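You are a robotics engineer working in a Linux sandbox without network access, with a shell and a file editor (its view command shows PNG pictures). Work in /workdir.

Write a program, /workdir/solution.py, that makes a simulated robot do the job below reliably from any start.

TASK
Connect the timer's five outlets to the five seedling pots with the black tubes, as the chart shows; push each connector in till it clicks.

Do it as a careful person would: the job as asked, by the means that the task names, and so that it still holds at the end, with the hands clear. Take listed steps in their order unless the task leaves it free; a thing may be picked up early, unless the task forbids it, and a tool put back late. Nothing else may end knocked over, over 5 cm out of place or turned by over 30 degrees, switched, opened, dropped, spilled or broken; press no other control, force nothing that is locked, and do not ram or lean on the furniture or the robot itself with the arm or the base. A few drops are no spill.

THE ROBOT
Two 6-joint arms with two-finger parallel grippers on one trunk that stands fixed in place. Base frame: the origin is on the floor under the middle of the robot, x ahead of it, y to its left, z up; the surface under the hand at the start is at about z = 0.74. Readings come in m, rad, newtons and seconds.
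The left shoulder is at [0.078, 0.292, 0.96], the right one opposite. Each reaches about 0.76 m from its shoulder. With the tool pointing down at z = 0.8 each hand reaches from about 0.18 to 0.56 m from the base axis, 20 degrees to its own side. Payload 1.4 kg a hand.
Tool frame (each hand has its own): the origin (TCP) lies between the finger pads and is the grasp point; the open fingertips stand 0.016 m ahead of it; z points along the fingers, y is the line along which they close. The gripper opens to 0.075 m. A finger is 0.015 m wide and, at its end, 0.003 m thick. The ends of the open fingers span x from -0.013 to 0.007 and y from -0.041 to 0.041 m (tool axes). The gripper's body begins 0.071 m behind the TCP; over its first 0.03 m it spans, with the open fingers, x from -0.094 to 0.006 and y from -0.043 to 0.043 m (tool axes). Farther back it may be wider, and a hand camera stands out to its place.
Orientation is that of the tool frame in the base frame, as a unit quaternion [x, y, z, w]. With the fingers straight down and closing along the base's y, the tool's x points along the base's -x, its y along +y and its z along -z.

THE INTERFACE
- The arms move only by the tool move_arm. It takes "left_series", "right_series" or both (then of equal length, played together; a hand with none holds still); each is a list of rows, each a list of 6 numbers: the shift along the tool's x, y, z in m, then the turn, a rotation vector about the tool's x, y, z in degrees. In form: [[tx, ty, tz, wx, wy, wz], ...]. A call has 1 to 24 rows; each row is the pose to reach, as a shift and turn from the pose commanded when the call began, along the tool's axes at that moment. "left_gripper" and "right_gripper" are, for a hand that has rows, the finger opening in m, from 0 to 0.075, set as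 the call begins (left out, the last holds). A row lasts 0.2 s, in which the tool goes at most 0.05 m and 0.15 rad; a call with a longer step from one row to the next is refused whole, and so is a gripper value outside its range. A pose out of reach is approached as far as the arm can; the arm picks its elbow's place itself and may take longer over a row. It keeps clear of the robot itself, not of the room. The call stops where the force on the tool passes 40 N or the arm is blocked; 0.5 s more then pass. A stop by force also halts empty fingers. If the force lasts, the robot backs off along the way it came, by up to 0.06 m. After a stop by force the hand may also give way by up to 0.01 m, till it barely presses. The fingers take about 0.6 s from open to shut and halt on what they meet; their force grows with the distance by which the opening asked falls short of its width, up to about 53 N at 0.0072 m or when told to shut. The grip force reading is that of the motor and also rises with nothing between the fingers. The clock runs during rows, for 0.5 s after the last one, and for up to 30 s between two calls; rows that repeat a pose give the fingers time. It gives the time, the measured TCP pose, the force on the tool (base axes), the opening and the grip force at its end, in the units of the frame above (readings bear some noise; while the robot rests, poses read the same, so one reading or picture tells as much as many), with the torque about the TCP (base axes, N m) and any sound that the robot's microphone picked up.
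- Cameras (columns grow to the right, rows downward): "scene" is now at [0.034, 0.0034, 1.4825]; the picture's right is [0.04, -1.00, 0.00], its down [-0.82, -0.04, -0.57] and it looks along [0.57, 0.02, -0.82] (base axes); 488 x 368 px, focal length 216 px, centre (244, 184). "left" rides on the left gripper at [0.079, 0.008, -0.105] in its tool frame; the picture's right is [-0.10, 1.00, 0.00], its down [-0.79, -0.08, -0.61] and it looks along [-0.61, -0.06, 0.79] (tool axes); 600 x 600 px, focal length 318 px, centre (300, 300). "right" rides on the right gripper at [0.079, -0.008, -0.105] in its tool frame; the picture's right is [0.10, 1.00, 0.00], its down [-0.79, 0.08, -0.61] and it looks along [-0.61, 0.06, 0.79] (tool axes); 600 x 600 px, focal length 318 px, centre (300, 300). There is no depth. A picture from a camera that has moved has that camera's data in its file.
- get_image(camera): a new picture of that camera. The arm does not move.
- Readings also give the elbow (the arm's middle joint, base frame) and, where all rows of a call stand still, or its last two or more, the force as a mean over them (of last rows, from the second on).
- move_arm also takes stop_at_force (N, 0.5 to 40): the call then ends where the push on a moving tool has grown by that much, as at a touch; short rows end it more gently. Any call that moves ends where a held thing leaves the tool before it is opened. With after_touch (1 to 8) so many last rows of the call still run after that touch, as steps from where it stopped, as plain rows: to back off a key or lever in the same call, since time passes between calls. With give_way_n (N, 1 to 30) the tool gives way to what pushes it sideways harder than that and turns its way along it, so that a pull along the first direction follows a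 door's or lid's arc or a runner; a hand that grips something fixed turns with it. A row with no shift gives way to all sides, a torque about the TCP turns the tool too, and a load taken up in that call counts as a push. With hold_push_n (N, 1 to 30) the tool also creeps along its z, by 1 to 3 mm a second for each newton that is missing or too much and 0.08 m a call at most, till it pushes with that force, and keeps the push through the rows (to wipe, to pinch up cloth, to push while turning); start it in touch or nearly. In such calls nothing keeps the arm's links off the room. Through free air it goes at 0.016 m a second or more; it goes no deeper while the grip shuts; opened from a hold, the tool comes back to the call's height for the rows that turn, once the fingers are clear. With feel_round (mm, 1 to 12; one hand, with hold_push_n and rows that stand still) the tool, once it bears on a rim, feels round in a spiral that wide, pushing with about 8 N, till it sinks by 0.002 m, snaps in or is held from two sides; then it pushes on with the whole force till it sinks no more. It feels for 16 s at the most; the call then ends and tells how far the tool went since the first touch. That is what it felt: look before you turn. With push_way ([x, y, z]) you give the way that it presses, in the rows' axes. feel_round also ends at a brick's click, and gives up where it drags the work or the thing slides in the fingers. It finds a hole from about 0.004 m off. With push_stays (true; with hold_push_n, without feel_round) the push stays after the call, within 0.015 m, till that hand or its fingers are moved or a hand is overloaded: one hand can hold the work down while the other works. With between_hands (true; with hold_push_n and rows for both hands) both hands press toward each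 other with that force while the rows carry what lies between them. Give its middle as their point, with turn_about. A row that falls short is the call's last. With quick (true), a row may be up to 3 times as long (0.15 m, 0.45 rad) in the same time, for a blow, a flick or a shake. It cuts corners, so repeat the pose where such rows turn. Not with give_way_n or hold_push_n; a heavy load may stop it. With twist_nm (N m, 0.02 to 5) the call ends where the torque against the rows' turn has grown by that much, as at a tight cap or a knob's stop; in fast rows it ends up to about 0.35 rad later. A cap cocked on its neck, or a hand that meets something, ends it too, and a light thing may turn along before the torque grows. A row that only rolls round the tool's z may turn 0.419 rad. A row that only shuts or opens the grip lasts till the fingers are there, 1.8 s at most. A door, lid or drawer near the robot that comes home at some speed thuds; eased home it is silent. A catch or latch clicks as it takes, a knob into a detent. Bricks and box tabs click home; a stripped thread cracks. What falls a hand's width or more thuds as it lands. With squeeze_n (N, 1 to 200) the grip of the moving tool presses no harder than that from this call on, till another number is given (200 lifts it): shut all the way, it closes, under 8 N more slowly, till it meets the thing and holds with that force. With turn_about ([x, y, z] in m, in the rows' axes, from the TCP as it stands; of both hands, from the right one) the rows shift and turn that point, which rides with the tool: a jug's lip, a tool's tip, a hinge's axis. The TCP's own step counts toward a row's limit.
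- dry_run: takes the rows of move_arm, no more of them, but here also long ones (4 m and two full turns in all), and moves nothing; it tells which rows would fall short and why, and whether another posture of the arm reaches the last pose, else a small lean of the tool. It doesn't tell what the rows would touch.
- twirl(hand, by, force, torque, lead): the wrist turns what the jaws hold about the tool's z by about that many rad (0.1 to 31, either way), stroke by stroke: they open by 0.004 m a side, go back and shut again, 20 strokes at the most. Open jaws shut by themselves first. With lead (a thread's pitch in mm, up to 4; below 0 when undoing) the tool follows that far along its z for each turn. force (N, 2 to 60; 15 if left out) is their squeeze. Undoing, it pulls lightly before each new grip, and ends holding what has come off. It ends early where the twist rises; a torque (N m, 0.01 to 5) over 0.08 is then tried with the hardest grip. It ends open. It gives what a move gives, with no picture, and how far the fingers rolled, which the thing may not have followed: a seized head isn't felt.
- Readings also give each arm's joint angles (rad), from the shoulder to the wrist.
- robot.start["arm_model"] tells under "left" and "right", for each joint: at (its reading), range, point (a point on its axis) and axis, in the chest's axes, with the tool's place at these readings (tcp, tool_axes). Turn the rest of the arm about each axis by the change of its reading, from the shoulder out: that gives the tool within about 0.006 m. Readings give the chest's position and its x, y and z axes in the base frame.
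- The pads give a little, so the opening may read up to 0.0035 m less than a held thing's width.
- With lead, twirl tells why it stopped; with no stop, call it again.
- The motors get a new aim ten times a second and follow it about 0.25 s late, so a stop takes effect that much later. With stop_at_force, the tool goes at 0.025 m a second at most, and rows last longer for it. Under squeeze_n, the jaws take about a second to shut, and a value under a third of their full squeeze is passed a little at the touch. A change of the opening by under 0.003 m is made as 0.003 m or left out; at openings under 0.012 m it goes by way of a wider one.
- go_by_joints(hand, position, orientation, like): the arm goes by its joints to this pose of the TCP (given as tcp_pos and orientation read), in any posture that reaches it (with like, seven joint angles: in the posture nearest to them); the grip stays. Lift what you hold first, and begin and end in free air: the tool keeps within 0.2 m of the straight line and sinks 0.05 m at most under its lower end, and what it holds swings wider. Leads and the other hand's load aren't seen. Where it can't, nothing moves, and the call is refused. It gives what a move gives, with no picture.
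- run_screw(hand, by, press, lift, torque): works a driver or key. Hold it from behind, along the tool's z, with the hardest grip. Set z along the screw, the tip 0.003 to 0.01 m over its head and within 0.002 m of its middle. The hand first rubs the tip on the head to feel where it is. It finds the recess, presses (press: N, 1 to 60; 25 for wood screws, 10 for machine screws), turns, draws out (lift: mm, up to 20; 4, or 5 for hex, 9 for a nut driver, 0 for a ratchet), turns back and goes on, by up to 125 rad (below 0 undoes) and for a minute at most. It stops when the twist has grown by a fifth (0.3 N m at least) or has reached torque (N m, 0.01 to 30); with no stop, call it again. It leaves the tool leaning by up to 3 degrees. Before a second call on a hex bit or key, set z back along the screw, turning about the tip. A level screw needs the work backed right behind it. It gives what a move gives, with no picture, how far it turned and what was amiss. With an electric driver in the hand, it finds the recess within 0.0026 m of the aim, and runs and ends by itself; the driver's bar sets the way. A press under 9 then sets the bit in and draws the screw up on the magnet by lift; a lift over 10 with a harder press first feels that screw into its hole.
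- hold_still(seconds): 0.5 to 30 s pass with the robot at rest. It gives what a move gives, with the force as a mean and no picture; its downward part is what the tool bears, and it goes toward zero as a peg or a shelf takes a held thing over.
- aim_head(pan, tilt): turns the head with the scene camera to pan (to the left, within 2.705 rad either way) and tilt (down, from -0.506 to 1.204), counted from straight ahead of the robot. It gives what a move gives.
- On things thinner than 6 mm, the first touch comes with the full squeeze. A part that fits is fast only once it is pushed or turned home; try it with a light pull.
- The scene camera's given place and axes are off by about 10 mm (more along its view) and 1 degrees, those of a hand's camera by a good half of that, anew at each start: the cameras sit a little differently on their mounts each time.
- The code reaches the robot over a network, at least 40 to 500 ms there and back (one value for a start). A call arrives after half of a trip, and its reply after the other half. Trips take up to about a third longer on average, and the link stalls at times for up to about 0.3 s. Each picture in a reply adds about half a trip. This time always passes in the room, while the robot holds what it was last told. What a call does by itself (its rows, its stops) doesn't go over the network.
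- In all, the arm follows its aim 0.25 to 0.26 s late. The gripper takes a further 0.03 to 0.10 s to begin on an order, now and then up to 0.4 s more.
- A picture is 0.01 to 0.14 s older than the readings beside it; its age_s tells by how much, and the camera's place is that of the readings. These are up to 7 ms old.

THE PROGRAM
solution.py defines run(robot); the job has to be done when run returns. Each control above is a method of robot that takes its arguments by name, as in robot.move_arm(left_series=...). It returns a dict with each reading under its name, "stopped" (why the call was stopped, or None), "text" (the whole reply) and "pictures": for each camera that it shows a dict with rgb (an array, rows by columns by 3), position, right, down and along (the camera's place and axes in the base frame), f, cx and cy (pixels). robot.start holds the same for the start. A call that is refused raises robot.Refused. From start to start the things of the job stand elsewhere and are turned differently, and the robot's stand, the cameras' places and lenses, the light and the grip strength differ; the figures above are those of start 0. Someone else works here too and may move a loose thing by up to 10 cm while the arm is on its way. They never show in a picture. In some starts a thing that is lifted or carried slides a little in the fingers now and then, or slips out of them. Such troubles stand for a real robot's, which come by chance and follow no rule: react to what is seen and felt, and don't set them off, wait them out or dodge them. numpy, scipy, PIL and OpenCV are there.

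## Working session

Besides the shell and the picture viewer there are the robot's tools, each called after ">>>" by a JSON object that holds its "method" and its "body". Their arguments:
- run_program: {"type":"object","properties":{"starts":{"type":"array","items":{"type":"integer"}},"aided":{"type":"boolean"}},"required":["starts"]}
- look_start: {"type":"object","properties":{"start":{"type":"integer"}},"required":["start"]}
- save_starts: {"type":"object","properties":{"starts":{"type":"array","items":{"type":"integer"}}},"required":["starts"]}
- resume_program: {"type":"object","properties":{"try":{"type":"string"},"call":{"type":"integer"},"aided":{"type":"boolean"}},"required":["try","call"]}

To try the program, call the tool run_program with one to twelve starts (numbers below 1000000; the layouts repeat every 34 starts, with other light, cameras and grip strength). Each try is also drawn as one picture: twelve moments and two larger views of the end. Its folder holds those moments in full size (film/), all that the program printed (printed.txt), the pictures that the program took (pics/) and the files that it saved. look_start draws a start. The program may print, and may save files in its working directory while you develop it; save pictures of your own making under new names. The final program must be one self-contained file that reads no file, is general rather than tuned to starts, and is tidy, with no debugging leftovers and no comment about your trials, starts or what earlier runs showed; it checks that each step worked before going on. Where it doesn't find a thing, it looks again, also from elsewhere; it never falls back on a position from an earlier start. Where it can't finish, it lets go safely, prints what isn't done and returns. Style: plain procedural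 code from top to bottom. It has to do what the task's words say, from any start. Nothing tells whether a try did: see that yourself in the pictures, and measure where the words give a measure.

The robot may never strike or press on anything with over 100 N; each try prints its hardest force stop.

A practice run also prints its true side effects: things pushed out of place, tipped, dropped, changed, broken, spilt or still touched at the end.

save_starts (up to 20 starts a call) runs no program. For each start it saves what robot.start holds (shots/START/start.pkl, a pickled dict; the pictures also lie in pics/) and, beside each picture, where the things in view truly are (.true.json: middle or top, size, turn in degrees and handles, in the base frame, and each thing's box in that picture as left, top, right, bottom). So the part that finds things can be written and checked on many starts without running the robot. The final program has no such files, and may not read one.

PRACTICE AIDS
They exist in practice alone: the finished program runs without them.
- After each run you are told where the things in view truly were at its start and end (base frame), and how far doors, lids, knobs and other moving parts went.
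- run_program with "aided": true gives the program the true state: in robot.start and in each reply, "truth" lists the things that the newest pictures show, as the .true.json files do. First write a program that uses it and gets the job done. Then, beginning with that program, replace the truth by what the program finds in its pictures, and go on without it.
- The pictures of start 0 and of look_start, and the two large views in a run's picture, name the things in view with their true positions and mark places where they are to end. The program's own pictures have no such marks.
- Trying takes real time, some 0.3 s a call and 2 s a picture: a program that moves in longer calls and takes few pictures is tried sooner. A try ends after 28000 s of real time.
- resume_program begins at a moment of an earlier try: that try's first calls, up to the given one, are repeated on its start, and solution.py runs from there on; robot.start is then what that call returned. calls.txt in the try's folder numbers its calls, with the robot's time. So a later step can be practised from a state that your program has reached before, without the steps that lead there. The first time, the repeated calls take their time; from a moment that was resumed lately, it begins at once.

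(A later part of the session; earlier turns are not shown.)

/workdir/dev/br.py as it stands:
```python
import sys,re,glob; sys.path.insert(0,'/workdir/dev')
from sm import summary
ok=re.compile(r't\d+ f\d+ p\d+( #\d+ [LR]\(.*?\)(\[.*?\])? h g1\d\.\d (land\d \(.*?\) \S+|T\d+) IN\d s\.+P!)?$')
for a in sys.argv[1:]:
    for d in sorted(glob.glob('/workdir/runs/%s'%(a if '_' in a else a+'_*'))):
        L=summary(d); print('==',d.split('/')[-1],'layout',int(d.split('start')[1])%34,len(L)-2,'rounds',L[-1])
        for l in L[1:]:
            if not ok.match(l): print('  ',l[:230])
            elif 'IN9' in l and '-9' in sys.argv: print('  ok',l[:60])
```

>>> {"method": "run_program", "body": {"starts": [94,87,75,69,80,101,93,82,68,70,90,95], "aided": true}}

```text
start 94: the program ran to its end; ended at 686 s after 382 calls; force stops 0; side effects: none; picture: runs/037_start94/film.png
truly, at the start (base frame, m): drip tube middle [0.316, -0.035, 0.744]; tube connector middle [0.305, 0.218, 0.746], turned 4.0 degrees; tube connector middle [0.318, -0.289, 0.746], turned -177.0 degrees; drip tube middle [0.325, 0.032, 0.744]; tube connector middle [0.312, 0.285, 0.746], turned 3.0 degrees; tube connector middle [0.339, -0.22, 0.747], turned -172.0 degrees; drip tube middle [0.37, 0.004, 0.743]; tube connector middle [0.375, 0.258, 0.746], turned -1.0 degrees; tube connector middle [0.365, -0.25, 0.746], turned 179.0 degrees; drip tube middle [0.42, 0.052, 0.743]; tube connector middle [0.423, 0.306, 0.746], turned -1.0 degrees; tube connector middle [0.417, -0.202, 0.746], turned 179.0 degrees; drip tube middle [0.465, -0.032, 0.743]; tube connector middle [0.456, -0.286, 0.746], turned 178.0 degrees
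truly, at the end (base frame, m): drip tube middle [0.374, -0.171, 0.769]; tube connector middle [0.49, -0.033, 0.776], turned -88.0 degrees; drip tube middle [0.376, -0.028, 0.762]; tube connector middle [0.49, 0.112, 0.775], turned -90.0 degrees; tube connector middle [0.492, -0.126, 0.807], turned -88.0 degrees; drip tube middle [0.367, 0.193, 0.77]; tube connector middle [0.49, 0.076, 0.776], turned -91.0 degrees; tube connector middle [0.492, 0.29, 0.808], turned -90.0 degrees; drip tube middle [0.368, 0.108, 0.764]; tube connector middle [0.49, 0.004, 0.775], turned -89.0 degrees; tube connector middle [0.492, 0.205, 0.807], turned -91.0 degrees; drip tube middle [0.376, -0.102, 0.767]; tube connector middle [0.492, -0.21, 0.808], turned -90.0 degrees; tube connector middle [0.49, 0.04, 0.776], turned -90.0 degrees; brown sampler box lid flap middle [0.445, 0.563, 0.741], turned to -0.0 degrees (shut 90.0, open 0.0); brown sampler box right lid wing middle [0.349, 0.661, 0.741], turned to 0.0 degrees (shut 90.0, open 0.0)
truly, parts that move: brown sampler box lid flap turns from 90 (shut) to 0 (open) degrees: 0 at the start, 0 to 0 on the way, -0 at the end; brown sampler box right lid wing turns from 90 (shut) to 0 (open) degrees: 0 at the start, 0 to 0 on the way, 0 at the end; brown sampler box lid turns from 90 (shut) to 0 (open) degrees: 0 at the start, 0 to 0 on the way, 0 at the end; brown sampler box right back ear turns from 90 (shut) to 0 (open) degrees: 0 at the start, 0 to 0 on the way, 0 at the end; brown sampler box left lid wing turns from 90 (shut) to 0 (open) degrees: 0 at the start, 0 to 0 on the way, 0 at the end; brown sampler box back wall turns from 90 (shut) to 0 (open) degrees: -0 at the start, -0 to -0 on the way, -0 at the end
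All five outlets are connected as the chart shows.
plugged 10 time 682.0

start 87: the program ran to its end; ended at 1017 s after 513 calls; force stops 0; side effects: none; picture: runs/037_start87/film.png
truly, at the start (base frame, m): drip tube middle [0.261, 0.013, 0.746]; tube connector middle [0.337, 0.25, 0.746], turned -28.0 degrees; tube connector middle [0.241, -0.238, 0.746], turned 179.0 degrees; drip tube middle [0.238, 0.084, 0.724]; tube connector middle [0.314, 0.305, 0.746], turned -5.0 degrees; tube connector middle [0.146, -0.043, 0.589], turned 138.0 degrees; drip tube middle [0.307, -0.123, 0.743]; tube connector middle [0.329, 0.131, 0.746], turned -3.0 degrees; tube connector middle [0.282, -0.375, 0.746], turned 175.0 degrees; drip tube middle [0.387, -0.141, 0.745]; tube connector middle [0.359, 0.111, 0.746], turned 4.0 degrees; tube connector middle [0.427, -0.392, 0.746], turned -171.0 degrees; drip tube middle [0.4, -0.056, 0.746]; tube connector middle [0.385, 0.197, 0.746], turned 14.0 degrees; tube connector middle [0.398, -0.309, 0.746], turned -177.0 degrees
truly, at the end (base frame, m): drip tube middle [0.32, 0.15, 0.767]; tube connector middle [0.442, 0.24, 0.808], turned 90.0 degrees; tube connector middle [0.44, 0.026, 0.776], turned 86.0 degrees; drip tube middle [0.363, 0.101, 0.763]; tube connector middle [0.44, -0.046, 0.776], turned -90.0 degrees; tube connector middle [0.442, 0.155, 0.809], turned -92.0 degrees; drip tube middle [0.321, -0.066, 0.762]; tube connector middle [0.442, -0.176, 0.807], turned -88.0 degrees; tube connector middle [0.44, 0.062, 0.775], turned -91.0 degrees; drip tube middle [0.322, -0.146, 0.768]; tube connector middle [0.442, -0.26, 0.808], turned -90.0 degrees; tube connector middle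 [0.44, -0.01, 0.776], turned -90.0 degrees; drip tube middle [0.323, -0.225, 0.771]; tube connector middle [0.44, -0.083, 0.776], turned -88.0 degrees; tube connector middle [0.442, -0.345, 0.808], turned -90.0 degrees; brown sampler box lid flap middle [0.395, 0.513, 0.741], turned to -0.0 degrees (shut 90.0, open 0.0)
truly, parts that move: brown sampler box lid flap turns from 90 (shut) to 0 (open) degrees: 0 at the start, 0 to 0 on the way, -0 at the end; brown sampler box right lid wing turns from 90 (shut) to 0 (open) degrees: 0 at the start, 0 to 0 on the way, 0 at the end; brown sampler box lid turns from 90 (shut) to 0 (open) degrees: 0 at the start, 0 to 0 on the way, 0 at the end; brown sampler box right back ear turns from 90 (shut) to 0 (open) degrees: 0 at the start, 0 to 0 on the way, 0 at the end; brown sampler box left lid wing turns from 90 (shut) to 0 (open) degrees: 0 at the start, 0 to 0 on the way, 0 at the end; brown sampler box back wall turns from 90 (shut) to 0 (open) degrees: -0 at the start, -0 to -0 on the way, -0 at the end; brown sampler box left back ear turns from 90 (shut) to 0 (open) degrees: 0 at the start, 0 to 0 on the way, 0 at the end
All five outlets are connected as the chart shows.
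plugged 10 time 1013.2

start 75: the program ran to its end; ended at 782 s after 372 calls; force stops 0; side effects: none; picture: runs/037_start75/film.png
truly, at the start (base frame, m): drip tube middle [0.321, -0.15, 0.745]; tube connector middle [0.226, 0.082, 0.733], turned 29.0 degrees; tube connector middle [0.381, -0.396, 0.746], turned -168.0 degrees; drip tube middle [0.304, -0.056, 0.743]; tube connector middle [0.283, 0.197, 0.746], turned 8.0 degrees; tube connector middle [0.332, -0.308, 0.746], turned -172.0 degrees; drip tube middle [0.399, -0.113, 0.745]; tube connector middle [0.382, 0.139, 0.746], turned 1.0 degrees; tube connector middle [0.424, -0.366, 0.746], turned -174.0 degrees; drip tube middle [0.401, 0.021, 0.743]; tube connector middle [0.397, 0.272, 0.746], turned 5.0 degrees; tube connector middle [0.445, -0.223, 0.746], turned -156.0 degrees; drip tube middle [0.453, -0.125, 0.743]; tube connector middle [0.441, 0.129, 0.746], turned 2.0 degrees; tube connector middle [0.463, -0.379, 0.746], turned -178.0 degrees; brown sampler box lid flap middle [0.445, 0.513, 0.741], turned to 0.0 degrees (shut 90.0, open 0.0)
truly, at the end (base frame, m): drip tube middle [0.375, -0.077, 0.763]; tube connector middle [0.492, -0.176, 0.807], turned -89.0 degrees; tube connector middle [0.49, 0.062, 0.776], turned -90.0 degrees; drip tube middle [0.373, -0.222, 0.771]; tube connector middle [0.492, -0.345, 0.808], turned -90.0 degrees; tube connector middle [0.49, -0.083, 0.776], turned -88.0 degrees; drip tube middle [0.373, -0.149, 0.767]; tube connector middle [0.492, -0.26, 0.808], turned -90.0 degrees; tube connector middle [0.49, -0.01, 0.776], turned -89.0 degrees; drip tube middle [0.368, 0.07, 0.766]; tube connector middle [0.49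, -0.046, 0.776], turned -91.0 degrees; tube connector middle [0.492, 0.155, 0.808], turned -91.0 degrees; drip tube middle [0.368, 0.14, 0.771]; tube connector middle [0.49, 0.026, 0.776], turned -91.0 degrees; tube connector middle [0.492, 0.24, 0.808], turned -90.0 degrees; brown sampler box right lid wing middle [0.349, 0.611, 0.741], turned to 0.0 degrees (shut 90.0, open 0.0)
truly, parts that move: brown sampler box lid flap turns from 90 (shut) to 0 (open) degrees: 0 at the start, 0 to 0 on the way, -0 at the end; brown sampler box right lid wing turns from 90 (shut) to 0 (open) degrees: 0 at the start, 0 to 0 on the way, 0 at the end; brown sampler box lid turns from 90 (shut) to 0 (open) degrees: 0 at the start, 0 to 0 on the way, -0 at the end; brown sampler box right back ear turns from 90 (shut) to 0 (open) degrees: 0 at the start, 0 to 0 on the way, 0 at the end; brown sampler box left lid wing turns from 90 (shut) to 0 (open) degrees: 0 at the start, 0 to 0 on the way, 0 at the end; brown sampler box back wall turns from 90 (shut) to 0 (open) degrees: -0 at the start, -0 to -0 on the way, -0 at the end
All five outlets are connected as the chart shows.
plugged 10 time 777.2

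start 69: the program ran to its end; ended at 1993 s after 918 calls; force stops 0; side effects: none; picture: runs/037_start69/film.png
truly, at the start (base frame, m): drip tube middle [0.31, -0.089, 0.747]; tube connector middle [0.316, 0.164, 0.746], turned -4.0 degrees; tube connector middle [0.339, -0.34, 0.746], turned -171.0 degrees; drip tube middle [0.329, 0.01, 0.744]; tube connector middle [0.276, 0.258, 0.746], turned 8.0 degrees; tube connector middle [0.395, -0.236, 0.746], turned -165.0 degrees; drip tube middle [0.34, -0.03, 0.744]; tube connector middle [0.35, 0.224, 0.746], turned -1.0 degrees; tube connector middle [0.313, -0.281, 0.747], turned 169.0 degrees; drip tube middle [0.474, -0.091, 0.743]; tube connector middle [0.47, 0.163, 0.746], turned 1.0 degrees; tube connector middle [0.479, -0.345, 0.746], turned -179.0 degrees; drip tube middle [0.439, -0.001, 0.743]; tube connector middle [0.467, 0.251, 0.746], turned -6.0 degrees; tube connector middle [0.412, -0.254, 0.746], turned 173.0 degrees
truly, at the end (base frame, m): drip tube middle [0.373, -0.098, 0.768]; tube connector middle [0.49, 0.04, 0.776], turned -89.0 degrees; tube connector middle [0.492, -0.21, 0.807], turned -95.0 degrees; drip tube middle [0.367, 0.114, 0.765]; tube connector middle [0.49, 0.003, 0.775], turned -92.0 degrees; tube connector middle [0.492, 0.205, 0.808], turned -89.0 degrees; drip tube middle [0.383, -0.18, 0.779]; tube connector middle [0.492, -0.295, 0.808], turned 90.0 degrees; tube connector middle [0.49, -0.033, 0.776], turned 93.0 degrees; drip tube middle [0.37, 0.194, 0.764]; tube connector middle [0.49, 0.075, 0.776], turned -88.0 degrees; tube connector middle [0.492, 0.29, 0.807], turned -90.0 degrees; drip tube middle [0.374, -0.027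, 0.765]; tube connector middle [0.49, 0.112, 0.775], turned -89.0 degrees; tube connector middle [0.492, -0.126, 0.807], turned -89.0 degrees; brown sampler box lid flap middle [0.445, 0.563, 0.741], turned to -0.0 degrees (shut 90.0, open 0.0)
truly, parts that move: brown sampler box right lid wing turns from 90 (shut) to 0 (open) degrees: 0 at the start, 0 to 0 on the way, 0 at the end; brown sampler box lid flap turns from 90 (shut) to 0 (open) degrees: 0 at the start, 0 to 0 on the way, -0 at the end; brown sampler box lid turns from 90 (shut) to 0 (open) degrees: 0 at the start, 0 to 0 on the way, 0 at the end; brown sampler box right back ear turns from 90 (shut) to 0 (open) degrees: 0 at the start, 0 to 0 on the way, 0 at the end; brown sampler box left lid wing turns from 90 (shut) to 0 (open) degrees: 0 at the start, 0 to 0 on the way, 0 at the end; brown sampler box back wall turns from 90 (shut) to 0 (open) degrees: -0 at the start, -0 to -0 on the way, -0 at the end
All five outlets are connected as the chart shows.
plugged 10 time 1988.2

start 80: the program ran to its end; ended at 868 s after 423 calls; force stops 0; side effects: none; picture: runs/037_start80/film.png
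truly, at the start (base frame, m): drip tube middle [0.31, 0.041, 0.743]; tube connector middle [0.307, 0.294, 0.746], turned -2.0 degrees; tube connector middle [0.319, -0.213, 0.746], turned 180.0 degrees; drip tube middle [0.366, 0.187, 0.745]; tube connector middle [0.338, 0.438, 0.746], turned 0.0 degrees; tube connector middle [0.452, -0.046, 0.753], turned -145.0 degrees; drip tube middle [0.425, 0.193, 0.746]; tube connector middle [0.461, 0.444, 0.746], turned -1.0 degrees; tube connector middle [0.373, -0.055, 0.746], turned 166.0 degrees; drip tube middle [0.408, 0.182, 0.746]; tube connector middle [0.394, 0.436, 0.746], turned -1.0 degrees; tube connector middle [0.448, -0.069, 0.746], turned -172.0 degrees; drip tube middle [0.429, 0.054, 0.743]; tube connector middle [0.462, 0.303, 0.746], turned 3.0 degrees; tube connector middle [0.391, -0.195, 0.746], turned 178.0 degrees
truly, at the end (base frame, m): drip tube middle [0.367, 0.293, 0.77]; tube connector middle [0.491, 0.176, 0.776], turned -91.0 degrees; tube connector middle [0.492, 0.39, 0.808], turned -90.0 degrees; drip tube middle [0.374, 0.003, 0.765]; tube connector middle [0.49, 0.14, 0.775], turned -90.0 degrees; tube connector middle [0.492, -0.11, 0.808], turned -90.0 degrees; drip tube middle [0.382, 0.06, 0.765]; tube connector middle [0.49, 0.212, 0.775], turned -86.0 degrees; tube connector middle [0.492, -0.026, 0.807], turned -91.0 degrees; drip tube middle [0.369, 0.222, 0.766]; tube connector middle [0.49, 0.104, 0.776], turned -91.0 degrees; tube connector middle [0.492, 0.305, 0.808], turned -90.0 degrees; drip tube middle [0.373, -0.073, 0.771]; tube connector middle [0.492, -0.195, 0.808], turned -90.0 degrees; tube connector middle [0.49, 0.068, 0.776], turned -88.0 degrees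; brown sampler box lid flap middle [0.445, 0.663, 0.741], turned to -0.0 degrees (shut 90.0, open 0.0)
truly, parts that move: brown sampler box lid flap turns from 90 (shut) to 0 (open) degrees: 0 at the start, 0 to 0 on the way, -0 at the end; brown sampler box right lid wing turns from 90 (shut) to 0 (open) degrees: 0 at the start, 0 to 0 on the way, 0 at the end; brown sampler box lid turns from 90 (shut) to 0 (open) degrees: 0 at the start, 0 to 0 on the way, 0 at the end
All five outlets are connected as the chart shows.
plugged 10 time 863.1

start 101: the program ran to its end; ended at 733 s after 367 calls; force stops 0; side effects: none; picture: runs/037_start101/film.png
truly, at the start (base frame, m): drip tube middle [0.344, 0.042, 0.743]; tube connector middle [0.344, 0.296, 0.746], turned 0.0 degrees; tube connector middle [0.345, -0.212, 0.746], turned -180.0 degrees; drip tube middle [0.509, 0.196, 0.776]; tube connector middle [0.499, 0.422, 0.746], turned -18.0 degrees; tube connector middle [0.657, 0.028, 0.81], turned -52.0 degrees; drip tube middle [0.444, 0.011, 0.743]; tube connector middle [0.434, 0.265, 0.746], turned 3.0 degrees; tube connector middle [0.454, -0.242, 0.746], turned -176.0 degrees; drip tube middle [0.423, 0.103, 0.744]; tube connector middle [0.401, 0.356, 0.746], turned 6.0 degrees; tube connector middle [0.428, -0.15, 0.747], turned 173.0 degrees; drip tube middle [0.495, 0.074, 0.743]; tube connector middle [0.498, 0.328, 0.746], turned -3.0 degrees; tube connector middle [0.498, -0.18, 0.746], turned -179.0 degrees
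truly, at the end (base frame, m): drip tube middle [0.423, -0.07, 0.771]; tube connector middle [0.54, 0.067, 0.776], turned -88.0 degrees; tube connector middle [0.542, -0.195, 0.808], turned -90.0 degrees; drip tube middle [0.425, 0.075, 0.765]; tube connector middle [0.54, 0.212, 0.776], turned -88.0 degrees; tube connector middle [0.542, -0.025, 0.808], turned -90.0 degrees; drip tube middle [0.417, 0.291, 0.77]; tube connector middle [0.541, 0.176, 0.776], turned -92.0 degrees; tube connector middle [0.542, 0.39, 0.808], turned -90.0 degrees; drip tube middle [0.418, 0.218, 0.766]; tube connector middle [0.541, 0.104, 0.776], turned -91.0 degrees; tube connector middle [0.542, 0.305, 0.808], turned -91.0 degrees; drip tube middle [0.422, 0.004, 0.766]; tube connector middle [0.54, 0.14, 0.775], turned -90.0 degrees; tube connector middle [0.542, -0.11, 0.808], turned -90.0 degrees; brown sampler box lid flap middle [0.495, 0.663, 0.741], turned to -0.0 degrees (shut 90.0, open 0.0)
truly, parts that move: brown sampler box lid flap turns from 90 (shut) to 0 (open) degrees: 0 at the start, 0 to 0 on the way, -0 at the end; brown sampler box right lid wing turns from 90 (shut) to 0 (open) degrees: 0 at the start, 0 to 0 on the way, 0 at the end; brown sampler box lid turns from 90 (shut) to 0 (open) degrees: 0 at the start, 0 to 0 on the way, -0 at the end
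All five outlets are connected as the chart shows.
plugged 10 time 728.0

start 93: the program ran to its end; ended at 750 s after 385 calls; force stops 1, the hardest at 40 N; side effects: none; picture: runs/037_start93/film.png
truly, at the start (base frame, m): drip tube middle [0.228, -0.014, 0.743]; tube connector middle [0.22, 0.239, 0.746], turned 2.0 degrees; tube connector middle [0.237, -0.268, 0.746], turned -178.0 degrees; drip tube middle [0.302, 0.055, 0.743]; tube connector middle [0.319, 0.308, 0.746], turned -4.0 degrees; tube connector middle [0.284, -0.199, 0.746], turned 176.0 degrees; drip tube middle [0.32, -0.066, 0.743]; tube connector middle [0.333, 0.188, 0.746], turned -3.0 degrees; tube connector middle [0.307, -0.32, 0.746], turned 177.0 degrees; drip tube middle [0.389, 0.122, 0.743]; tube connector middle [0.414, 0.375, 0.746], turned -6.0 degrees; tube connector middle [0.364, -0.131, 0.746], turned 174.0 degrees; drip tube middle [0.408, -0.022, 0.743]; tube connector middle [0.425, 0.232, 0.746], turned -4.0 degrees; tube connector middle [0.392, -0.275, 0.746], turned 176.0 degrees
truly, at the end (base frame, m): drip tube middle [0.323, -0.096, 0.769]; tube connector middle [0.442, -0.21, 0.808], turned -90.0 degrees; tube connector middle [0.44, 0.039, 0.776], turned -88.0 degrees; drip tube middle [0.372, 0.225, 0.761]; tube connector middle [0.44, 0.077, 0.775], turned -92.0 degrees; tube connector middle [0.442, 0.29, 0.808], turned -90.0 degrees; drip tube middle [0.323, -0.173, 0.771]; tube connector middle [0.442, -0.295, 0.808], turned -90.0 degrees; tube connector middle [0.44, -0.033, 0.776], turned -88.0 degrees; drip tube middle [0.364, 0.088, 0.768]; tube connector middle [0.44, 0.003, 0.776], turned -87.0 degrees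; tube connector middle [0.442, 0.205, 0.808], turned -89.0 degrees; drip tube middle [0.323, -0.023, 0.762]; tube connector middle [0.44, 0.112, 0.776], turned -89.0 degrees; tube connector middle [0.442, -0.125, 0.807], turned -88.0 degrees; brown sampler box lid flap middle [0.395, 0.563, 0.741], turned to -0.0 degrees (shut 90.0, open 0.0)
truly, parts that move: brown sampler box lid flap turns from 90 (shut) to 0 (open) degrees: 0 at the start, 0 to 0 on the way, -0 at the end; brown sampler box back wall turns from 90 (shut) to 0 (open) degrees: -0 at the start, -0 to -0 on the way, 0 at the end; brown sampler box right lid wing turns from 90 (shut) to 0 (open) degrees: 0 at the start, 0 to 0 on the way, 0 at the end
All five outlets are connected as the chart shows.
plugged 10 time 745.8

start 82: the program ran to its end; ended at 785 s after 432 calls; force stops 0; side effects: none; picture: runs/037_start82/film.png
truly, at the start (base frame, m): drip tube middle [0.227, 0.046, 0.743]; tube connector middle [0.233, 0.299, 0.746], turned -1.0 degrees; tube connector middle [0.222, -0.208, 0.746], turned 179.0 degrees; drip tube middle [0.301, 0.133, 0.743]; tube connector middle [0.328, 0.386, 0.746], turned -6.0 degrees; tube connector middle [0.273, -0.119, 0.746], turned 174.0 degrees; drip tube middle [0.431, 0.134, 0.743]; tube connector middle [0.432, 0.389, 0.746], turned 0.0 degrees; tube connector middle [0.431, -0.12, 0.746], turned 180.0 degrees; drip tube middle [0.363, 0.168, 0.743]; tube connector middle [0.365, 0.422, 0.746], turned 0.0 degrees; tube connector middle [0.361, -0.086, 0.746], turned 180.0 degrees; drip tube middle [0.411, 0.037, 0.743]; tube connector middle [0.405, 0.29, 0.746], turned 1.0 degrees; tube connector middle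 [0.418, -0.217, 0.746], turned -179.0 degrees
truly, at the end (base frame, m): drip tube middle [0.319, 0.174, 0.765]; tube connector middle [0.44, 0.054, 0.776], turned -90.0 degrees; tube connector middle [0.442, 0.255, 0.808], turned -90.0 degrees; drip tube middle [0.317, 0.242, 0.771]; tube connector middle [0.441, 0.127, 0.776], turned -92.0 degrees; tube connector middle [0.442, 0.34, 0.808], turned -90.0 degrees; drip tube middle [0.323, -0.123, 0.77]; tube connector middle [0.442, -0.245, 0.808], turned -90.0 degrees; tube connector middle [0.44, 0.017, 0.776], turned -88.0 degrees; drip tube middle [0.326, 0.019, 0.762]; tube connector middle [0.439, 0.162, 0.775], turned -90.0 degrees; tube connector middle [0.442, -0.075, 0.807], turned -89.0 degrees; drip tube middle [0.323, -0.05, 0.765]; tube connector middle [0.442, -0.16, 0.807], turned -85.0 degrees; tube connector middle [0.44, 0.09, 0.776], turned -89.0 degrees; brown sampler box lid flap middle [0.395, 0.613, 0.741], turned to -0.0 degrees (shut 90.0, open 0.0)
truly, parts that move: brown sampler box lid flap turns from 90 (shut) to 0 (open) degrees: 0 at the start, 0 to 0 on the way, -0 at the end; brown sampler box right lid wing turns from 90 (shut) to 0 (open) degrees: 0 at the start, 0 to 0 on the way, 0 at the end; brown sampler box lid turns from 90 (shut) to 0 (open) degrees: 0 at the start, 0 to 0 on the way, -0 at the end; brown sampler box back wall turns from 90 (shut) to 0 (open) degrees: -0 at the start, -0 to -0 on the way, -0 at the end
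All five outlets are connected as the chart shows.
plugged 10 time 780.8

start 68: the program ran to its end; ended at 796 s after 402 calls; force stops 0; side effects: none; picture: runs/037_start68/film.png
truly, at the start (base frame, m): drip tube middle [0.294, 0.009, 0.743]; tube connector middle [0.294, 0.263, 0.746], turned 0.0 degrees; tube connector middle [0.295, -0.245, 0.746], turned -180.0 degrees; drip tube middle [0.336, 0.051, 0.743]; tube connector middle [0.34, 0.305, 0.746], turned -1.0 degrees; tube connector middle [0.332, -0.203, 0.746], turned 179.0 degrees; drip tube middle [0.381, 0.158, 0.744]; tube connector middle [0.384, 0.411, 0.746], turned 2.0 degrees; tube connector middle [0.379, -0.095, 0.746], turned -177.0 degrees; drip tube middle [0.391, 0.062, 0.743]; tube connector middle [0.355, 0.313, 0.746], turned 10.0 degrees; tube connector middle [0.408, -0.191, 0.746], turned -177.0 degrees; drip tube middle [0.462, 0.083, 0.743]; tube connector middle [0.445, 0.336, 0.746], turned 4.0 degrees; tube connector middle [0.48, -0.171, 0.746], turned -176.0 degrees
truly, at the end (base frame, m): drip tube middle [0.368, 0.245, 0.77]; tube connector middle [0.49, 0.126, 0.775], turned -90.0 degrees; tube connector middle [0.492, 0.34, 0.808], turned -90.0 degrees; drip tube middle [0.373, -0.048, 0.765]; tube connector middle [0.492, -0.16, 0.807], turned -91.0 degrees; tube connector middle [0.49, 0.089, 0.776], turned -88.0 degrees; drip tube middle [0.368, 0.17, 0.764]; tube connector middle [0.49, 0.054, 0.776], turned -90.0 degrees; tube connector middle [0.492, 0.255, 0.808], turned -90.0 degrees; drip tube middle [0.374, -0.123, 0.769]; tube connector middle [0.49, 0.017, 0.776], turned -88.0 degrees; tube connector middle [0.492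, -0.245, 0.808], turned -90.0 degrees; drip tube middle [0.378, 0.045, 0.761]; tube connector middle [0.49, 0.162, 0.775], turned -91.0 degrees; tube connector middle [0.492, -0.075, 0.808], turned -89.0 degrees; brown sampler box lid flap middle [0.445, 0.613, 0.741], turned to -0.0 degrees (shut 90.0, open 0.0)
truly, parts that move: brown sampler box lid flap turns from 90 (shut) to 0 (open) degrees: 0 at the start, 0 to 0 on the way, -0 at the end; brown sampler box right lid wing turns from 90 (shut) to 0 (open) degrees: 0 at the start, 0 to 0 on the way, 0 at the end; brown sampler box lid turns from 90 (shut) to 0 (open) degrees: 0 at the start, 0 to 0 on the way, -0 at the end; brown sampler box left lid wing turns from 90 (shut) to 0 (open) degrees: 0 at the start, 0 to 0 on the way, 0 at the end; brown sampler box right back ear turns from 90 (shut) to 0 (open) degrees: 0 at the start, 0 to 0 on the way, 0 at the end; brown sampler box back wall turns from 90 (shut) to 0 (open) degrees: -0 at the start, -0 to -0 on the way, -0 at the end
All five outlets are connected as the chart shows.
plugged 10 time 791.8

start 70: the program ran to its end; ended at 720 s after 409 calls; force stops 0; side effects: none; picture: runs/037_start70/film.png
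truly, at the start (base frame, m): drip tube middle [0.231, -0.133, 0.743]; tube connector middle [0.24, 0.121, 0.746], turned -2.0 degrees; tube connector middle [0.221, -0.386, 0.746], turned 178.0 degrees; drip tube middle [0.287, 0.022, 0.744]; tube connector middle [0.301, 0.274, 0.746], turned 6.0 degrees; tube connector middle [0.275, -0.229, 0.746], turned -174.0 degrees; drip tube middle [0.29, -0.051, 0.743]; tube connector middle [0.28, 0.203, 0.746], turned 0.0 degrees; tube connector middle [0.303, -0.304, 0.746], turned -177.0 degrees; drip tube middle [0.351, -0.069, 0.743]; tube connector middle [0.343, 0.185, 0.746], turned 2.0 degrees; tube connector middle [0.359, -0.323, 0.746], turned -178.0 degrees; drip tube middle [0.43, -0.029, 0.743]; tube connector middle [0.432, 0.225, 0.746], turned -1.0 degrees; tube connector middle [0.428, -0.283, 0.746], turned 179.0 degrees; brown sampler box lid flap middle [0.395, 0.463, 0.741], turned to 0.0 degrees (shut 90.0, open 0.0)
truly, at the end (base frame, m): drip tube middle [0.324, -0.125, 0.765]; tube connector middle [0.442, -0.225, 0.807], turned -89.0 degrees; tube connector middle [0.44, 0.012, 0.776], turned -89.0 degrees; drip tube middle [0.318, 0.021, 0.765]; tube connector middle [0.44, -0.096, 0.775], turned -90.0 degrees; tube connector middle [0.442, 0.105, 0.808], turned -91.0 degrees; drip tube middle [0.317, 0.09, 0.768]; tube connector middle [0.44, -0.024, 0.775], turned -90.0 degrees; tube connector middle [0.442, 0.19, 0.807], turned -91.0 degrees; drip tube middle [0.323, -0.198, 0.765]; tube connector middle [0.442, -0.31, 0.807], turned -90.0 degrees; tube connector middle [0.44, -0.06, 0.776], turned -89.0 degrees; drip tube middle [0.324, -0.273, 0.771]; tube connector middle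 [0.442, -0.395, 0.808], turned -90.0 degrees; tube connector middle [0.44, -0.133, 0.776], turned -88.0 degrees; brown sampler box right lid wing middle [0.299, 0.561, 0.741], turned to 0.0 degrees (shut 90.0, open 0.0)
truly, parts that move: brown sampler box lid flap turns from 90 (shut) to 0 (open) degrees: 0 at the start, 0 to 0 on the way, -0 at the end; brown sampler box right lid wing turns from 90 (shut) to 0 (open) degrees: 0 at the start, 0 to 0 on the way, 0 at the end; brown sampler box back wall turns from 90 (shut) to 0 (open) degrees: -0 at the start, -0 to -0 on the way, -0 at the end
All five outlets are connected as the chart shows.
plugged 10 time 716.7

start 90: the program ran to its end; ended at 695 s after 390 calls; force stops 0; side effects: none; picture: runs/037_start90/film.png
truly, at the start (base frame, m): drip tube middle [0.287, -0.185, 0.743]; tube connector middle [0.271, 0.069, 0.746], turned 4.0 degrees; tube connector middle [0.303, -0.438, 0.746], turned -176.0 degrees; drip tube middle [0.397, 0.042, 0.745]; tube connector middle [0.464, 0.287, 0.746], turned -15.0 degrees; tube connector middle [0.339, -0.205, 0.746], turned 169.0 degrees; drip tube middle [0.379, -0.138, 0.743]; tube connector middle [0.357, 0.115, 0.746], turned 10.0 degrees; tube connector middle [0.376, -0.391, 0.746], turned 179.0 degrees; drip tube middle [0.421, -0.055, 0.743]; tube connector middle [0.39, 0.196, 0.746], turned 6.0 degrees; tube connector middle [0.418, -0.307, 0.746], turned 173.0 degrees; drip tube middle [0.443, -0.166, 0.743]; tube connector middle [0.436, 0.088, 0.746], turned 4.0 degrees; tube connector middle [0.449, -0.42, 0.746], turned -179.0 degrees; brown sampler box lid flap middle [0.445, 0.463, 0.741], turned to 0.0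 degrees (shut 90.0, open 0.0)
truly, at the end (base frame, m): drip tube middle [0.373, -0.194, 0.767]; tube connector middle [0.492, -0.31, 0.808], turned -90.0 degrees; tube connector middle [0.49, -0.061, 0.776], turned -89.0 degrees; drip tube middle [0.37, 0.029, 0.765]; tube connector middle [0.49, -0.096, 0.776], turned -90.0 degrees; tube connector middle [0.492, 0.105, 0.808], turned -91.0 degrees; drip tube middle [0.373, -0.272, 0.77]; tube connector middle [0.492, -0.395, 0.808], turned -90.0 degrees; tube connector middle [0.49, -0.133, 0.776], turned -88.0 degrees; drip tube middle [0.368, 0.091, 0.769]; tube connector middle [0.49, -0.024, 0.775], turned -91.0 degrees; tube connector middle [0.492, 0.19, 0.808], turned -90.0 degrees; drip tube middle [0.375, -0.129, 0.765]; tube connector middle [0.492, -0.225, 0.808], turned -89.0 degrees; tube connector middle [0.49, 0.011, 0.776], turned -89.0 degrees; brown sampler box right lid wing middle [0.349, 0.561, 0.741], turned to 0.0 degrees (shut 90.0, open 0.0)
truly, parts that move: brown sampler box lid flap turns from 90 (shut) to 0 (open) degrees: 0 at the start, 0 to 0 on the way, -0 at the end; brown sampler box right lid wing turns from 90 (shut) to 0 (open) degrees: 0 at the start, 0 to 0 on the way, 0 at the end; brown sampler box lid turns from 90 (shut) to 0 (open) degrees: 0 at the start, 0 to 0 on the way, 0 at the end; brown sampler box right back ear turns from 90 (shut) to 0 (open) degrees: 0 at the start, 0 to 0 on the way, 0 at the end; brown sampler box back wall turns from 90 (shut) to 0 (open) degrees: -0 at the start, -0 to -0 on the way, -0 at the end
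All five outlets are connected as the chart shows.
plugged 10 time 692.1

start 95: the program ran to its end; ended at 699 s after 339 calls; force stops 0; side effects: none; picture: runs/037_start95/film.png
truly, at the start (base frame, m): drip tube middle [0.361, 0.139, 0.743]; tube connector middle [0.386, 0.391, 0.746], turned -7.0 degrees; tube connector middle [0.341, -0.115, 0.746], turned 175.0 degrees; drip tube middle [0.429, -0.062, 0.744]; tube connector middle [0.369, 0.185, 0.746], turned 17.0 degrees; tube connector middle [0.474, -0.312, 0.746], turned -171.0 degrees; drip tube middle [0.43, 0.099, 0.743]; tube connector middle [0.42, 0.352, 0.746], turned 2.0 degrees; tube connector middle [0.42, -0.154, 0.746], turned 178.0 degrees; drip tube middle [0.51, 0.104, 0.744]; tube connector middle [0.534, 0.357, 0.746], turned -3.0 degrees; tube connector middle [0.493, -0.149, 0.746], turned 180.0 degrees; drip tube middle [0.507, -0.026, 0.743]; tube connector middle [0.496, 0.228, 0.746], turned 1.0 degrees; tube connector middle [0.515, -0.28, 0.746], turned -177.0 degrees; brown sampler box right lid wing middle [0.399, 0.711, 0.741], turned to 0.0 degrees (shut 90.0, open 0.0)
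truly, at the end (base frame, m): drip tube middle [0.424, 0.027, 0.763]; tube connector middle [0.54, 0.162, 0.776], turned -90.0 degrees; tube connector middle [0.542, -0.075, 0.808], turned -89.0 degrees; drip tube middle [0.423, -0.121, 0.77]; tube connector middle [0.542, -0.245, 0.808], turned -90.0 degrees; tube connector middle [0.54, 0.017, 0.776], turned -88.0 degrees; drip tube middle [0.418, 0.171, 0.766]; tube connector middle [0.54, 0.054, 0.776], turned -91.0 degrees; tube connector middle [0.542, 0.255, 0.808], turned -91.0 degrees; drip tube middle [0.417, 0.24, 0.771]; tube connector middle [0.541, 0.126, 0.776], turned -92.0 degrees; tube connector middle [0.542, 0.34, 0.808], turned -90.0 degrees; drip tube middle [0.423, -0.047, 0.765]; tube connector middle [0.54, 0.09, 0.775], turned -90.0 degrees; tube connector middle [0.542, -0.16, 0.808], turned -90.0 degrees; brown sampler box lid flap middle [0.495, 0.613, 0.741], turned to -0.0 degrees (shut 90.0, open 0.0)
truly, parts that move: brown sampler box right lid wing turns from 90 (shut) to 0 (open) degrees: 0 at the start, 0 to 0 on the way, 0 at the end; brown sampler box lid flap turns from 90 (shut) to 0 (open) degrees: 0 at the start, 0 to 0 on the way, -0 at the end; brown sampler box lid turns from 90 (shut) to 0 (open) degrees: 0 at the start, 0 to 0 on the way, 0 at the end
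All five outlets are connected as the chart shows.
plugged 10 time 694.5
```

```bash
cd /workdir; python3 dev/br.py 037
```

```text
== 037_start101 layout 33 11 rounds t728 f0 p10
   t45 f9 p0! #28 L(-56 282 y73 c0.07) h g12.5 land0 (-155 -308) -347.6 HOIST IN0 s....P!
   t163 f8 p2 #87 L(-211 155 y91 c0.05) h g12.5 UNFIT(-0.1 0.6 -7.2 0.66) lay(-112 184 y80)
   t264 f7 p3 #135 R(-132 -396 y-67 c0.03) h g12.5 T502 IN8 s..P s...........P!
== 037_start68 layout 0 13 rounds t791 f0 p10
   t427 f4 p6 #210 R(-96 -280 y-85 c0.11)[15 36 0] h g12.5 land2 (-140 -380) -380.0 IN2 s..... lay(-100 119 y86)
   t571 f3 p7 #283 R(-135 -378 y-65 c0.03) h g0.0
   t594 f3 p7 #296 R(-102 -364 y-67 c0.05) h g12.5 T528 lay(-112 -492 y-92)
== 037_start69 layout 1 32 rounds t1988 f0 p10
   t50 f10 p0 #28 L(-229 217 y98 c0.03)[-15 36 0] h g12.9 UNFIT(1.3 -2.0 -0.6 0.63) lay(-117 222 y78)
   t160 f9 p1 #77 R(-123 -278 y-53 c0.26) h g0.0
   t184 f9 p1 #90 R(-115 -275 y-58 c0.41)[-15 36 0] h g0.0
   t210 f9 p1 #103 R(-112 -274 y-59 c0.20)[15 36 0] h g0.0
   t235 f9 p1 #116 R(-91 -256 y-62 c0.13) h g12.4 T528 lay(-122 -361 y-94)
   t270 f9 p1 | UNPLUG left 0 call 134 g12.1 pull10 <144:pop> pull16 land0 (-140 -308) -327.6 IN0 s............ s............ s....P!
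   t581 f7 p3 #268 L(-141 297 y59 c0.78) h g9.1 <277:left the tool> LOST
   t605 f7 p3 #281 L(-134 298 y58 c0.54)[-15 36 0] h g12.1 UNFIT(-3.2 -0.6 -4.2 0.6) lay(-143 344 y92)
   t691 f6 p4 #325 R(-24 -385 y-90 c0.10)[180 36 -14] h g12.0 lay(-116 -389 y-100)
   t721 f6 p4 #340 L(-31 112 y86 c0.02)[0 12 -14] h g12.0 lay(-95 177 y96)
   t752 f6 p4 #355 L(-76 172 y92 c0.17)[0 36 10] h g12.0 land1 (-155 416) 456.2 <366:pop> IN1 s...P! CLOSE 6 0.14
   t827 f6 p4 | UNPLUG left 3 call 388 g12.4 pull10 <399:pop> pull16 land3 (-140 344) 383.8 IN3 s............ s.......P lay(-121 -236 y-88)
   t1034 f6 p4 #480 L(-102 486 y74 c0.25) h g12.5 UNFIT(-2.3 0.6 -7.8 0.65) lay(-140 467 y94)
   t1195 f4 p6 #557 R(-226 9 y-87 c0.09)[180 36 0] h g12.4 lay(-129 -45 y-80)
   t1225 f4 p6 #572 R(-121 -228 y-26 c0.11) h g11.7 land2 (-140 -380) -380.0 IN2 s........ s........ s........ s............ lay(-120 200 y88)
   t1432 f4 p6 #658 R(-147 -260 y-98 c0.14)[15 36 0] h g12.6 land2 (-140 -380) -380.0 IN2 s..PPP ASTRAY ASTRAY UNFIT(2.3 -0.6 -5.4 0.7) lay(-88 117 y84) ASTRAY
   t1524 f4 p6 #699 R(-149 -329 y-70 c0.05) h g12.4 land2 (-110 -380) -380.0 IN2 UNFIT(1.2 0.0 -4.4 0.68) lay(-130 200 y92)
   t1586 f4 p6 #727 L(-142 444 y81 c0.06) h g12.4 land2 (-110 380) 420.0 False lay(-91 -180 y-88)
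   t1640 f4 p6 #749 R(-96 -189 y-86 c0.50)[15 36 0] h h g11.1 UNFIT(0.7 2.0 9.0 0.67) lay(-77 -289 y-88)
   t1672 f4 p6 #767 R(-85 -266 y-81 c0.07)[15 36 0] h g12.5 UNFIT(-0.1 -2.0 -0.0 0.55) lay(-91 -329 y-90)
   t1900 f1 p9 #873 R(-151 -329 y-70 c0.04)[-15 36 0] h g11.1 UNFIT(-1.3 -0.6 7.4 0.59) lay(-152 -392 y-94)
== 037_start70 layout 2 17 rounds t716 f0 p10
   t474 f2 p8 #268 R(-26 -222 y-91 c0.15)[0 36 28] h g10.8 lay(-113 -277 y-98)
   t499 f2 p8 #283 R(-93 -276 y-98 c0.26)[15 36 0] h NOHOVER
   t516 f2 p8 #292 R(-92 -276 y-97 c0.27)[0 36 10] h
   t531 f2 p8 #299 R(-93 -276 y-98 c0.22)[180 36 0] h
   t543 f2 p8 #306 R(-92 -276 y-97 c0.22)[20 36 0] h h NOHOVER
   t561 f2 p8 #317 L(-24 222 y81 c0.10)[160 12 28] h g11.0 lay(-117 283 y98)
   t587 f2 p8 #332 L(-101 287 y93 c0.51)[-15 36 0] h h g9.6 UNFIT(-1.6 2.0 9.2 0.27) lay(-118 356 y90)
== 037_start75 layout 7 11 rounds t777 f0 p10
   t524 f3 p7 #248 R(-112 -323 y-50 c0.07) h g12.1 <259:left the tool> T408 LOST
   t552 f3 p7 #264 R(-78 -362 y-48 c0.02)[-15 36 0] h g12.4 T497 IN8 s............ s....P!
== 037_start80 layout 12 14 rounds t863 f0 p10
   t122 f9 p1 #60 R(-128 -331 y-73 c0.87) h g0.0
   t145 f9 p1 #73 R(-124 -329 y-76 c0.38)[15 36 0] h g12.0 UNFIT(0.6 0.8 -5.6 0.73) lay(-63 -302 y-80)
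   t302 f7 p3 #149 R(-114 -339 y137 c0.71)[-30 36 0] h g0.0 <160:thud>
   t328 f7 p3 #162 L(-121 -327 y-49 c0.09) h g12.6 lay(-128 -380 y-90) <178:out of reach> CLOSE 7 1.0
   t367 f4 p3! #184 R(-123 -380 y-70 c0.01) h g12.6 T503 IN8 s............ s....P!
== 037_start82 layout 14 14 rounds t780 f0 p10
   t372 f4 p6 #204 R(-36 -307 y-89 c0.04)[15 36 10] h g10.8 land2 (-125 -380) -380.0 IN2 s........ s....P!
   t511 f2 p8 #280 R(-23 -209 y-91 c0.07)[20 12 28] h <286:pop> g10.8 lay(-105 -275 y-98) CLOSE 8 0.22
   t537 f3 p7 | UNPLUG right 2 call 297 g10.8 <306:pop> pull10 land2 (-140 -380) -380.0 IN2 s.....P!
   t650 f2 p8 #358 R(-102 -277 y-82 c0.05) h g12.5 UNFIT(-0.6 0.6 7.4 0.72) lay(-124 -376 y-92)
== 037_start87 layout 19 16 rounds t1013 f0 p10
   t44 f9 p0! #28 L(-141 315 y84 c0.12) h g12.4 land3 (-110 344) 383.8 HOIST IN3 s...P!
   t160 f8 p2 #87 L(-69 206 y103 c0.15)[180 36 0] h g12.4 lay(-93 257 y92)
   t186 f8 p2 #102 L(-90 253 y104 c0.16)[-30 36 0] h g10.5 land1 (-125 416) 456.2 IN1 UNFIT(2.3 -2.0 0.6 0.4) lay(-121 -164 y-90)
   t240 f7 p2! #126 R(-29 -361 y-89 c0.09)[20 36 14] h g10.8 lay(-107 -379 y-98)
   t341 f7 p3 #179 R(-126 -307 y-66 c0.05) h g12.4 T500 IN7 s..........PPP!
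   t422 f6 p4 #218 R(-102 -378 y-86 c0.09) h g12.4 land2 (-140 -360) -360.0 IN2 s....PPP!
   t611 f3 p7 #313 R(-122 -365 y-45 c0.03) h g12.4 T495 IN9 s............PP <348:blocked>P ASTRAY s......PP <368:blocked>P lay(-50 -382 y-76)
   t817 f2 p8 #412 R(-86 121 y-55 c0.08)[15 36 0] ASTRAY h g10.8 UNFIT(3.1 -0.6 -0.0 0.44) lay(-85 120 y-55 c0.21) <428:out of reach,blocked>
   t845 f2 p8 #431 R(-90 111 y-54 c0.24)[30 36 0] h g11.1 land2 (-155 -380) -400.0 False lay(-96 217 y84)
== 037_start90 layout 22 10 rounds t692 f0 p10
   t38 f10 p0 #28 L(-41 348 y75 c0.06) h g12.5 land3 (-125 344) 383.8 IN3 s.. s....P!
   t275 f6 p4 #162 R(-55 -360 y-88 c0.05) h g12.5 land0 (-155 -308) -347.6 IN0 s.........PPP s............ s..P!
== 037_start93 layout 25 12 rounds t745 f0 p10
   t273 f6 p4 #144 R(-62 -315 y-94 c0.07) h g12.5 land0 (-110 -308) -347.6 IN0 s.. lay(-156 250 y94) <176:force> ASTRAY
   t481 f4 p6 #248 R(-217 -308 y-89 c0.04)[0 12 0] h g12.5 lay(-104 -323 y-78)
== 037_start94 layout 26 14 rounds t682 f0 p10
   t264 f6 p4 #145 L(-128 218 y89 c0.11) h g12.5 UNFIT(-0.3 -0.2 6.4 0.76) lay(-127 276 y90)
   t393 f4 p6 #218 R(-220 27 y-91 c0.05)[180 36 0] h g12.5 lay(-123 -33 y-80)
   t529 f2 p8 #295 R(-116 -30 y-78 c0.53)[30 36 0] h g4.8
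   t553 f2 p8 #308 R(-112 -28 y-73 c0.57)[15 36 0] h g10.8 UNFIT(-2.3 0.8 -9.6 0.64) lay(-77 -115 y-86)
== 037_start95 layout 27 11 rounds t694 f0 p10
   t414 f4 p6 #208 L(-24 293 y82 c0.04)[0 36 -28] h g10.8 lay(-89 312 y96)
```

```bash
cd /workdir && awk '/PICK \(-62 -315/{f=1} f{print} /lay down/{if(f){c++; if(c==1){for(i=0;i<6;i++){getline; print}; exit}}}' runs/037_start93/log.txt | cut -c1-230; echo ------; awk '/INSERT right 9/{f=1} f{print} /SURVEY/{if(f)exit}' runs/037_start87/log.txt | cut -c1-230
```

```text
PICK (-62 -315 -0 y-94 c0.07) right 0 36.0 0 call 144
   moved right call 145 t 280.5 err [-0.1 -1.   0.4] surprise [-2. -0.  1.  0.  1.  5.] [-1  1  1 -1  1  1]
   holes right call 146 [8, 9] of 5 dots
   absorbed 2 points, rms px 0.11 local [-0.2  1.5  0.3  0.  -0.1 -1.2]
   hover ('(-60 -314 -0 y-95 c0.00)', array([ 0.4, -0.6,  0. ]), np.float64(0.93)) call 146
   down [-2.1 -0.3 14.4] [-0.2, -0.1, 0.8]
   down [ 1.4 -0.3 10.5] [-2.0, 0.3, 1.6]
   down [ 1.  -0.6  3.8] [-0.2, 0.0, 1.1]
   down [-0.1 -0.1 -0.2] [-0.4, 1.1, 3.2]
   grip 0.0125 at [ 0.2  0.8 -0.5]
   held ahead -0.2 aside -1.4 above -0.2 score 0.68 call 154
LAND right 0 (-110 -308 -0 y-75 c0.00) -347.6 True
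   moved left call 157 t 301.8 err [ 1.2  0.3 -0.2] surprise [-2.  8. -4. -1. -5. -2.] [-1  1 -1 -1 -1 -1]
INSERT right 0 t 310.7 call 159
   moved right call 160 t 312.5 err [-0.6 -2.  -5.5] surprise [-1. 11.  2. -0. -3.  1.] [-1 -1  1 -1 -1 -1]
   holes right call 161 [2] of 6 dots
   absorbed 1 points, rms px 0.08 local [ 0.4  1.5 -1.2  0.8  0.4  0.8]
   held ahead -0.2 aside 0.0 above -0.8 score 0.64 call 161
   moved right call 162 t 314.4 err [-0.1 -3.7 -6.4] surprise [ -3.   5.  16. -10.  -5.  -3.] [-1 -1  1 -1 -1 -1]
   holes right call 163 [2] of 6 dots
   absorbed 1 points, rms px 0.06 local [ 0.4  1.2 -0.8  0.6  0.3  0.7]
   held ahead -0.2 aside 0.0 above -0.6 score 0.64 call 163
   moved right call 164 t 316.4 err [-0.9  0.4 -2.4] surprise [  1.  12. -12.  12.  -2.  -1.] [-1 -1  1 -1 -1 -1]
   holes right call 165 [2] of 7 dots
   absorbed 1 points, rms px 0.06 local [ 0.5  1.3 -0.5  0.5  0.1  0.7]
   held ahead -0.2 aside -0.4 above -1.0 score 0.62 call 165
   moved right call 166 t 318.3 err [1.1 2.  1.2] surprise [  0.   7. -14.   5.   4.  -0.] [-1 -1  1 -1 -1 -1]
   holes right call 167 [0, 2] of 4 dots
   absorbed 2 points, rms px 0.22 local [ 0.   1.1 -0.7 -1.7  0.3  1.1]
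   held ahead -0.2 aside -0.8 above -0.2 score 0.62 call 167
   touch [0.1 1.9 6.2] level 1.3
   stroke [-0.7 -2. ] drag 0.8 side 0.0 -> [0.  0.4 0.5]
   stroke [-0.7  4.6] drag 1.5 side -0.1 -> [ 0.8  0.6 11.3]
   lay down at (-156 250 -0 y94 c0.00)
   moved left call 175 t 333.2 err [-0.4 -2.6 -2.5] surprise [  5.  -8.  18. -10.  -2.   4.] [-1  1 -1  1 -1 -1]
   call 176 t 338.8 ['stopped in row 22 (right hand): the force on the tool passed its limit at 40 N (the readings are from after the stop); the commanded pose is now the measured one']
   moved left call 180 t 349.0 err [ 2.5  2.3 -3.6] surprise [ 20.   2.  16. -20.  44.  24.] [1 1 1 1 1 1]
   ASTRAY left [ 20.   2.  16. -20.  44.  24.] call 180
   moved right call 181 t 350.2 err [ 2.8 -1.   1.7] surprise [-5.  4. -9. -2.  6. -9.] [-1 -1  1  1  1 -1]
   holes left call 182 [2, 4, 7] of 16 dots
------
INSERT right 9 t 637.0 call 326
   moved right call 327 t 638.6 err [-0.6  1.4  0. ] surprise [ 7. -3.  6. -4.  6.  4.] [-1  1 -1 -1 -1 -1]
   holes right call 328 [] of 9 dots
   held ahead -0.9 aside 0.0 above -0.8 score 0.69 call 328
   moved right call 329 t 640.5 err [1.5 0.7 1.4] surprise [ 0. -3.  1. -9. -4. -0.] [-1  1 -1  0 -1 -1]
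   holes right call 330 [9] of 8 dots
   absorbed 1 points, rms px 0.02 local [ 0.1  0.2  0.3 -0.  -0.1  0.1]
   held ahead -0.9 aside -0.4 above -0.8 score 0.71 call 330
   touch [ 2.2 -1.8  4. ] level 3.2
   stroke [-0.7 -0.1] drag 0.8 side 0.0 -> [ 2.  -1.5  2. ]
   stroke [-0.7  6.5] drag 1.3 side 0.1 -> [ 2.6 -2.4  7. ]
   stroke [-0.7 -0.1] drag 1.2 side 0.3 -> [ 2.1 -0.1  1.1]
   stroke [-2.3  6.5] drag 1.5 side 0.2 -> [ 2.7 -0.3  6.5]
   stroke [-3.4 -0.1] drag 1.6 side -0.0 -> [ 2.  -3.6  1.1]
   stroke [-2.   6.5] drag 1.9 side 0.0 -> [ 3.  -1.8  6.8]
   stroke [-0.  -0.1] drag 1.8 side -0.0 -> [ 2.  -0.2 -1.1]
   stroke [1.4 6.5] drag 1.5 side 0.0 -> [2.7 0.4 7. ]
   stroke [ 2.8 -0.1] drag 1.4 side 0.1 -> [3.  2.3 1.1]
   stroke [2.  6.5] drag 1.7 side 0.2 -> [3.2 1.9 6.5]
   stroke [ 0.3 -0.1] drag 1.7 side 0.2 -> [3.9 0.5 3.2]
   stroke [-1.2  6.5] drag 2.6 side 0.2 -> [4.4 1.7 5.7]
   push 16 [ 4.  -0.1 -1.5]  0.0124 True
   push 19 [ 4.2 -1.6 -1.3]  0.0124 True
   call 348 t 689.8 ['stopped in row 9 (right hand): the arm was blocked; the commanded pose is now the measured one']
   push 24 [-0.9  0.7 -1.8]  0.0108 False
   moved right call 352 t 695.5 err [ 9.4  2.2 -0.2] surprise [  6.  17.  -4. -66. -10.  -1.] [-1 -1  0  1 -1 -1]
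   ASTRAY right [  6.  17.  -4. -66. -10.  -1.] call 352
   holes right call 354 [] of 13 dots
   held ahead -0.9 aside -0.2 above -1.8 score 0.72 call 354
   moved right call 355 t 698.6 err [ 1.  -2.6  2. ] surprise [ -9. -10.  -5.   6. -10. -13.] [-1  0 -1 -1 -1 -1]
   holes right call 356 [9] of 10 dots
   absorbed 1 points, rms px 0.01 local [-0.1 -0.1 -0.2  0.   0.1 -0.1]
   held ahead -0.9 aside -0.2 above -1.6 score 0.75 call 356
   touch [ 3.2 -2.8  3.9] level 0.4
   stroke [-0.7 -2.9] drag 0.8 side 0.0 -> [ 2.8 -2.9 -1.7]
   stroke [-0.7  3.7] drag 1.1 side 0.3 -> [ 3.3 -2.8  4.4]
   stroke [-0.7 -2.9] drag 0.9 side 0.5 -> [ 2.9 -0.9 -0.8]
   stroke [-2.3  3.7] drag 1.5 side 0.5 -> [ 3.5 -0.3  5.4]
   stroke [-3.4 -2.9] drag 1.0 side 0.3 -> [4.6 0.7 3.3]
   stroke [-2.   3.7] drag 2.6 side -0.2 -> [4.7 0.1 5.3]
   push 16 [ 3.7  0.2 -1.2]  0.0108 True
   push 19 [ 4.2  0.5 -0.8]  0.0108 True
   call 368 t 730.2 ['stopped in row 9 (right hand): the arm was blocked; the commanded pose is now the measured one']
   push 24 [ 2.9  2.2 -2.4]  0.0108 False
   lay down at (-50 -382 -0 y-76 c0.00)
   moved left call 375 t 746.4 err [ 0.1 -0.5 -2.2] surprise [ -9.   9.  -6. -16.  -5.  -5.] [ 0  1  0  0 -1  0]
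   moved right call 375 t 746.4 err [ 1.4  0.4 -1.9] surprise [ 10. -20.  20. -26.  12.   9.] [ 1 -1 -1  1 -1 -1]
   holes left call 376 [1, 5] of 17 dots
   absorbed 2 points, rms px 0.08 local [ 0.2 -0.1  0.4  0.1 -0.7 -0.7]
   holes right call 377 [1, 9] of 20 dots
   absorbed 2 points, rms px 0.11 local [ 0.2 -1.2  0.2 -0.5 -0.7 -3.3]
   seated {0: [np.float32(1.0), np.float32(1.0)], 2: [np.float32(1.0), np.float32(1.0)], 3: [np.float32(1.0), np.float32(1.0)], 4: [np.float32(1.0), np.float32(1.0)], 6: [np.float32(1.0), np.float32(1.0)], 7: [np.float32(1.0), np.
SURVEY 3 t 746.4 plugged {0, 2, 3, 4, 6, 7, 8} ['(-85 121 -0 y-55 c0.09)', '(-7 176 -0 y-100 c1.30)', '(-38 -383 -0 y-33 c0.04)']
```

```bash
cd /workdir && python3 dev/vw.py 037_start93 161 163 167 s184 037_start87 330 356
```

```text
(no output)
```

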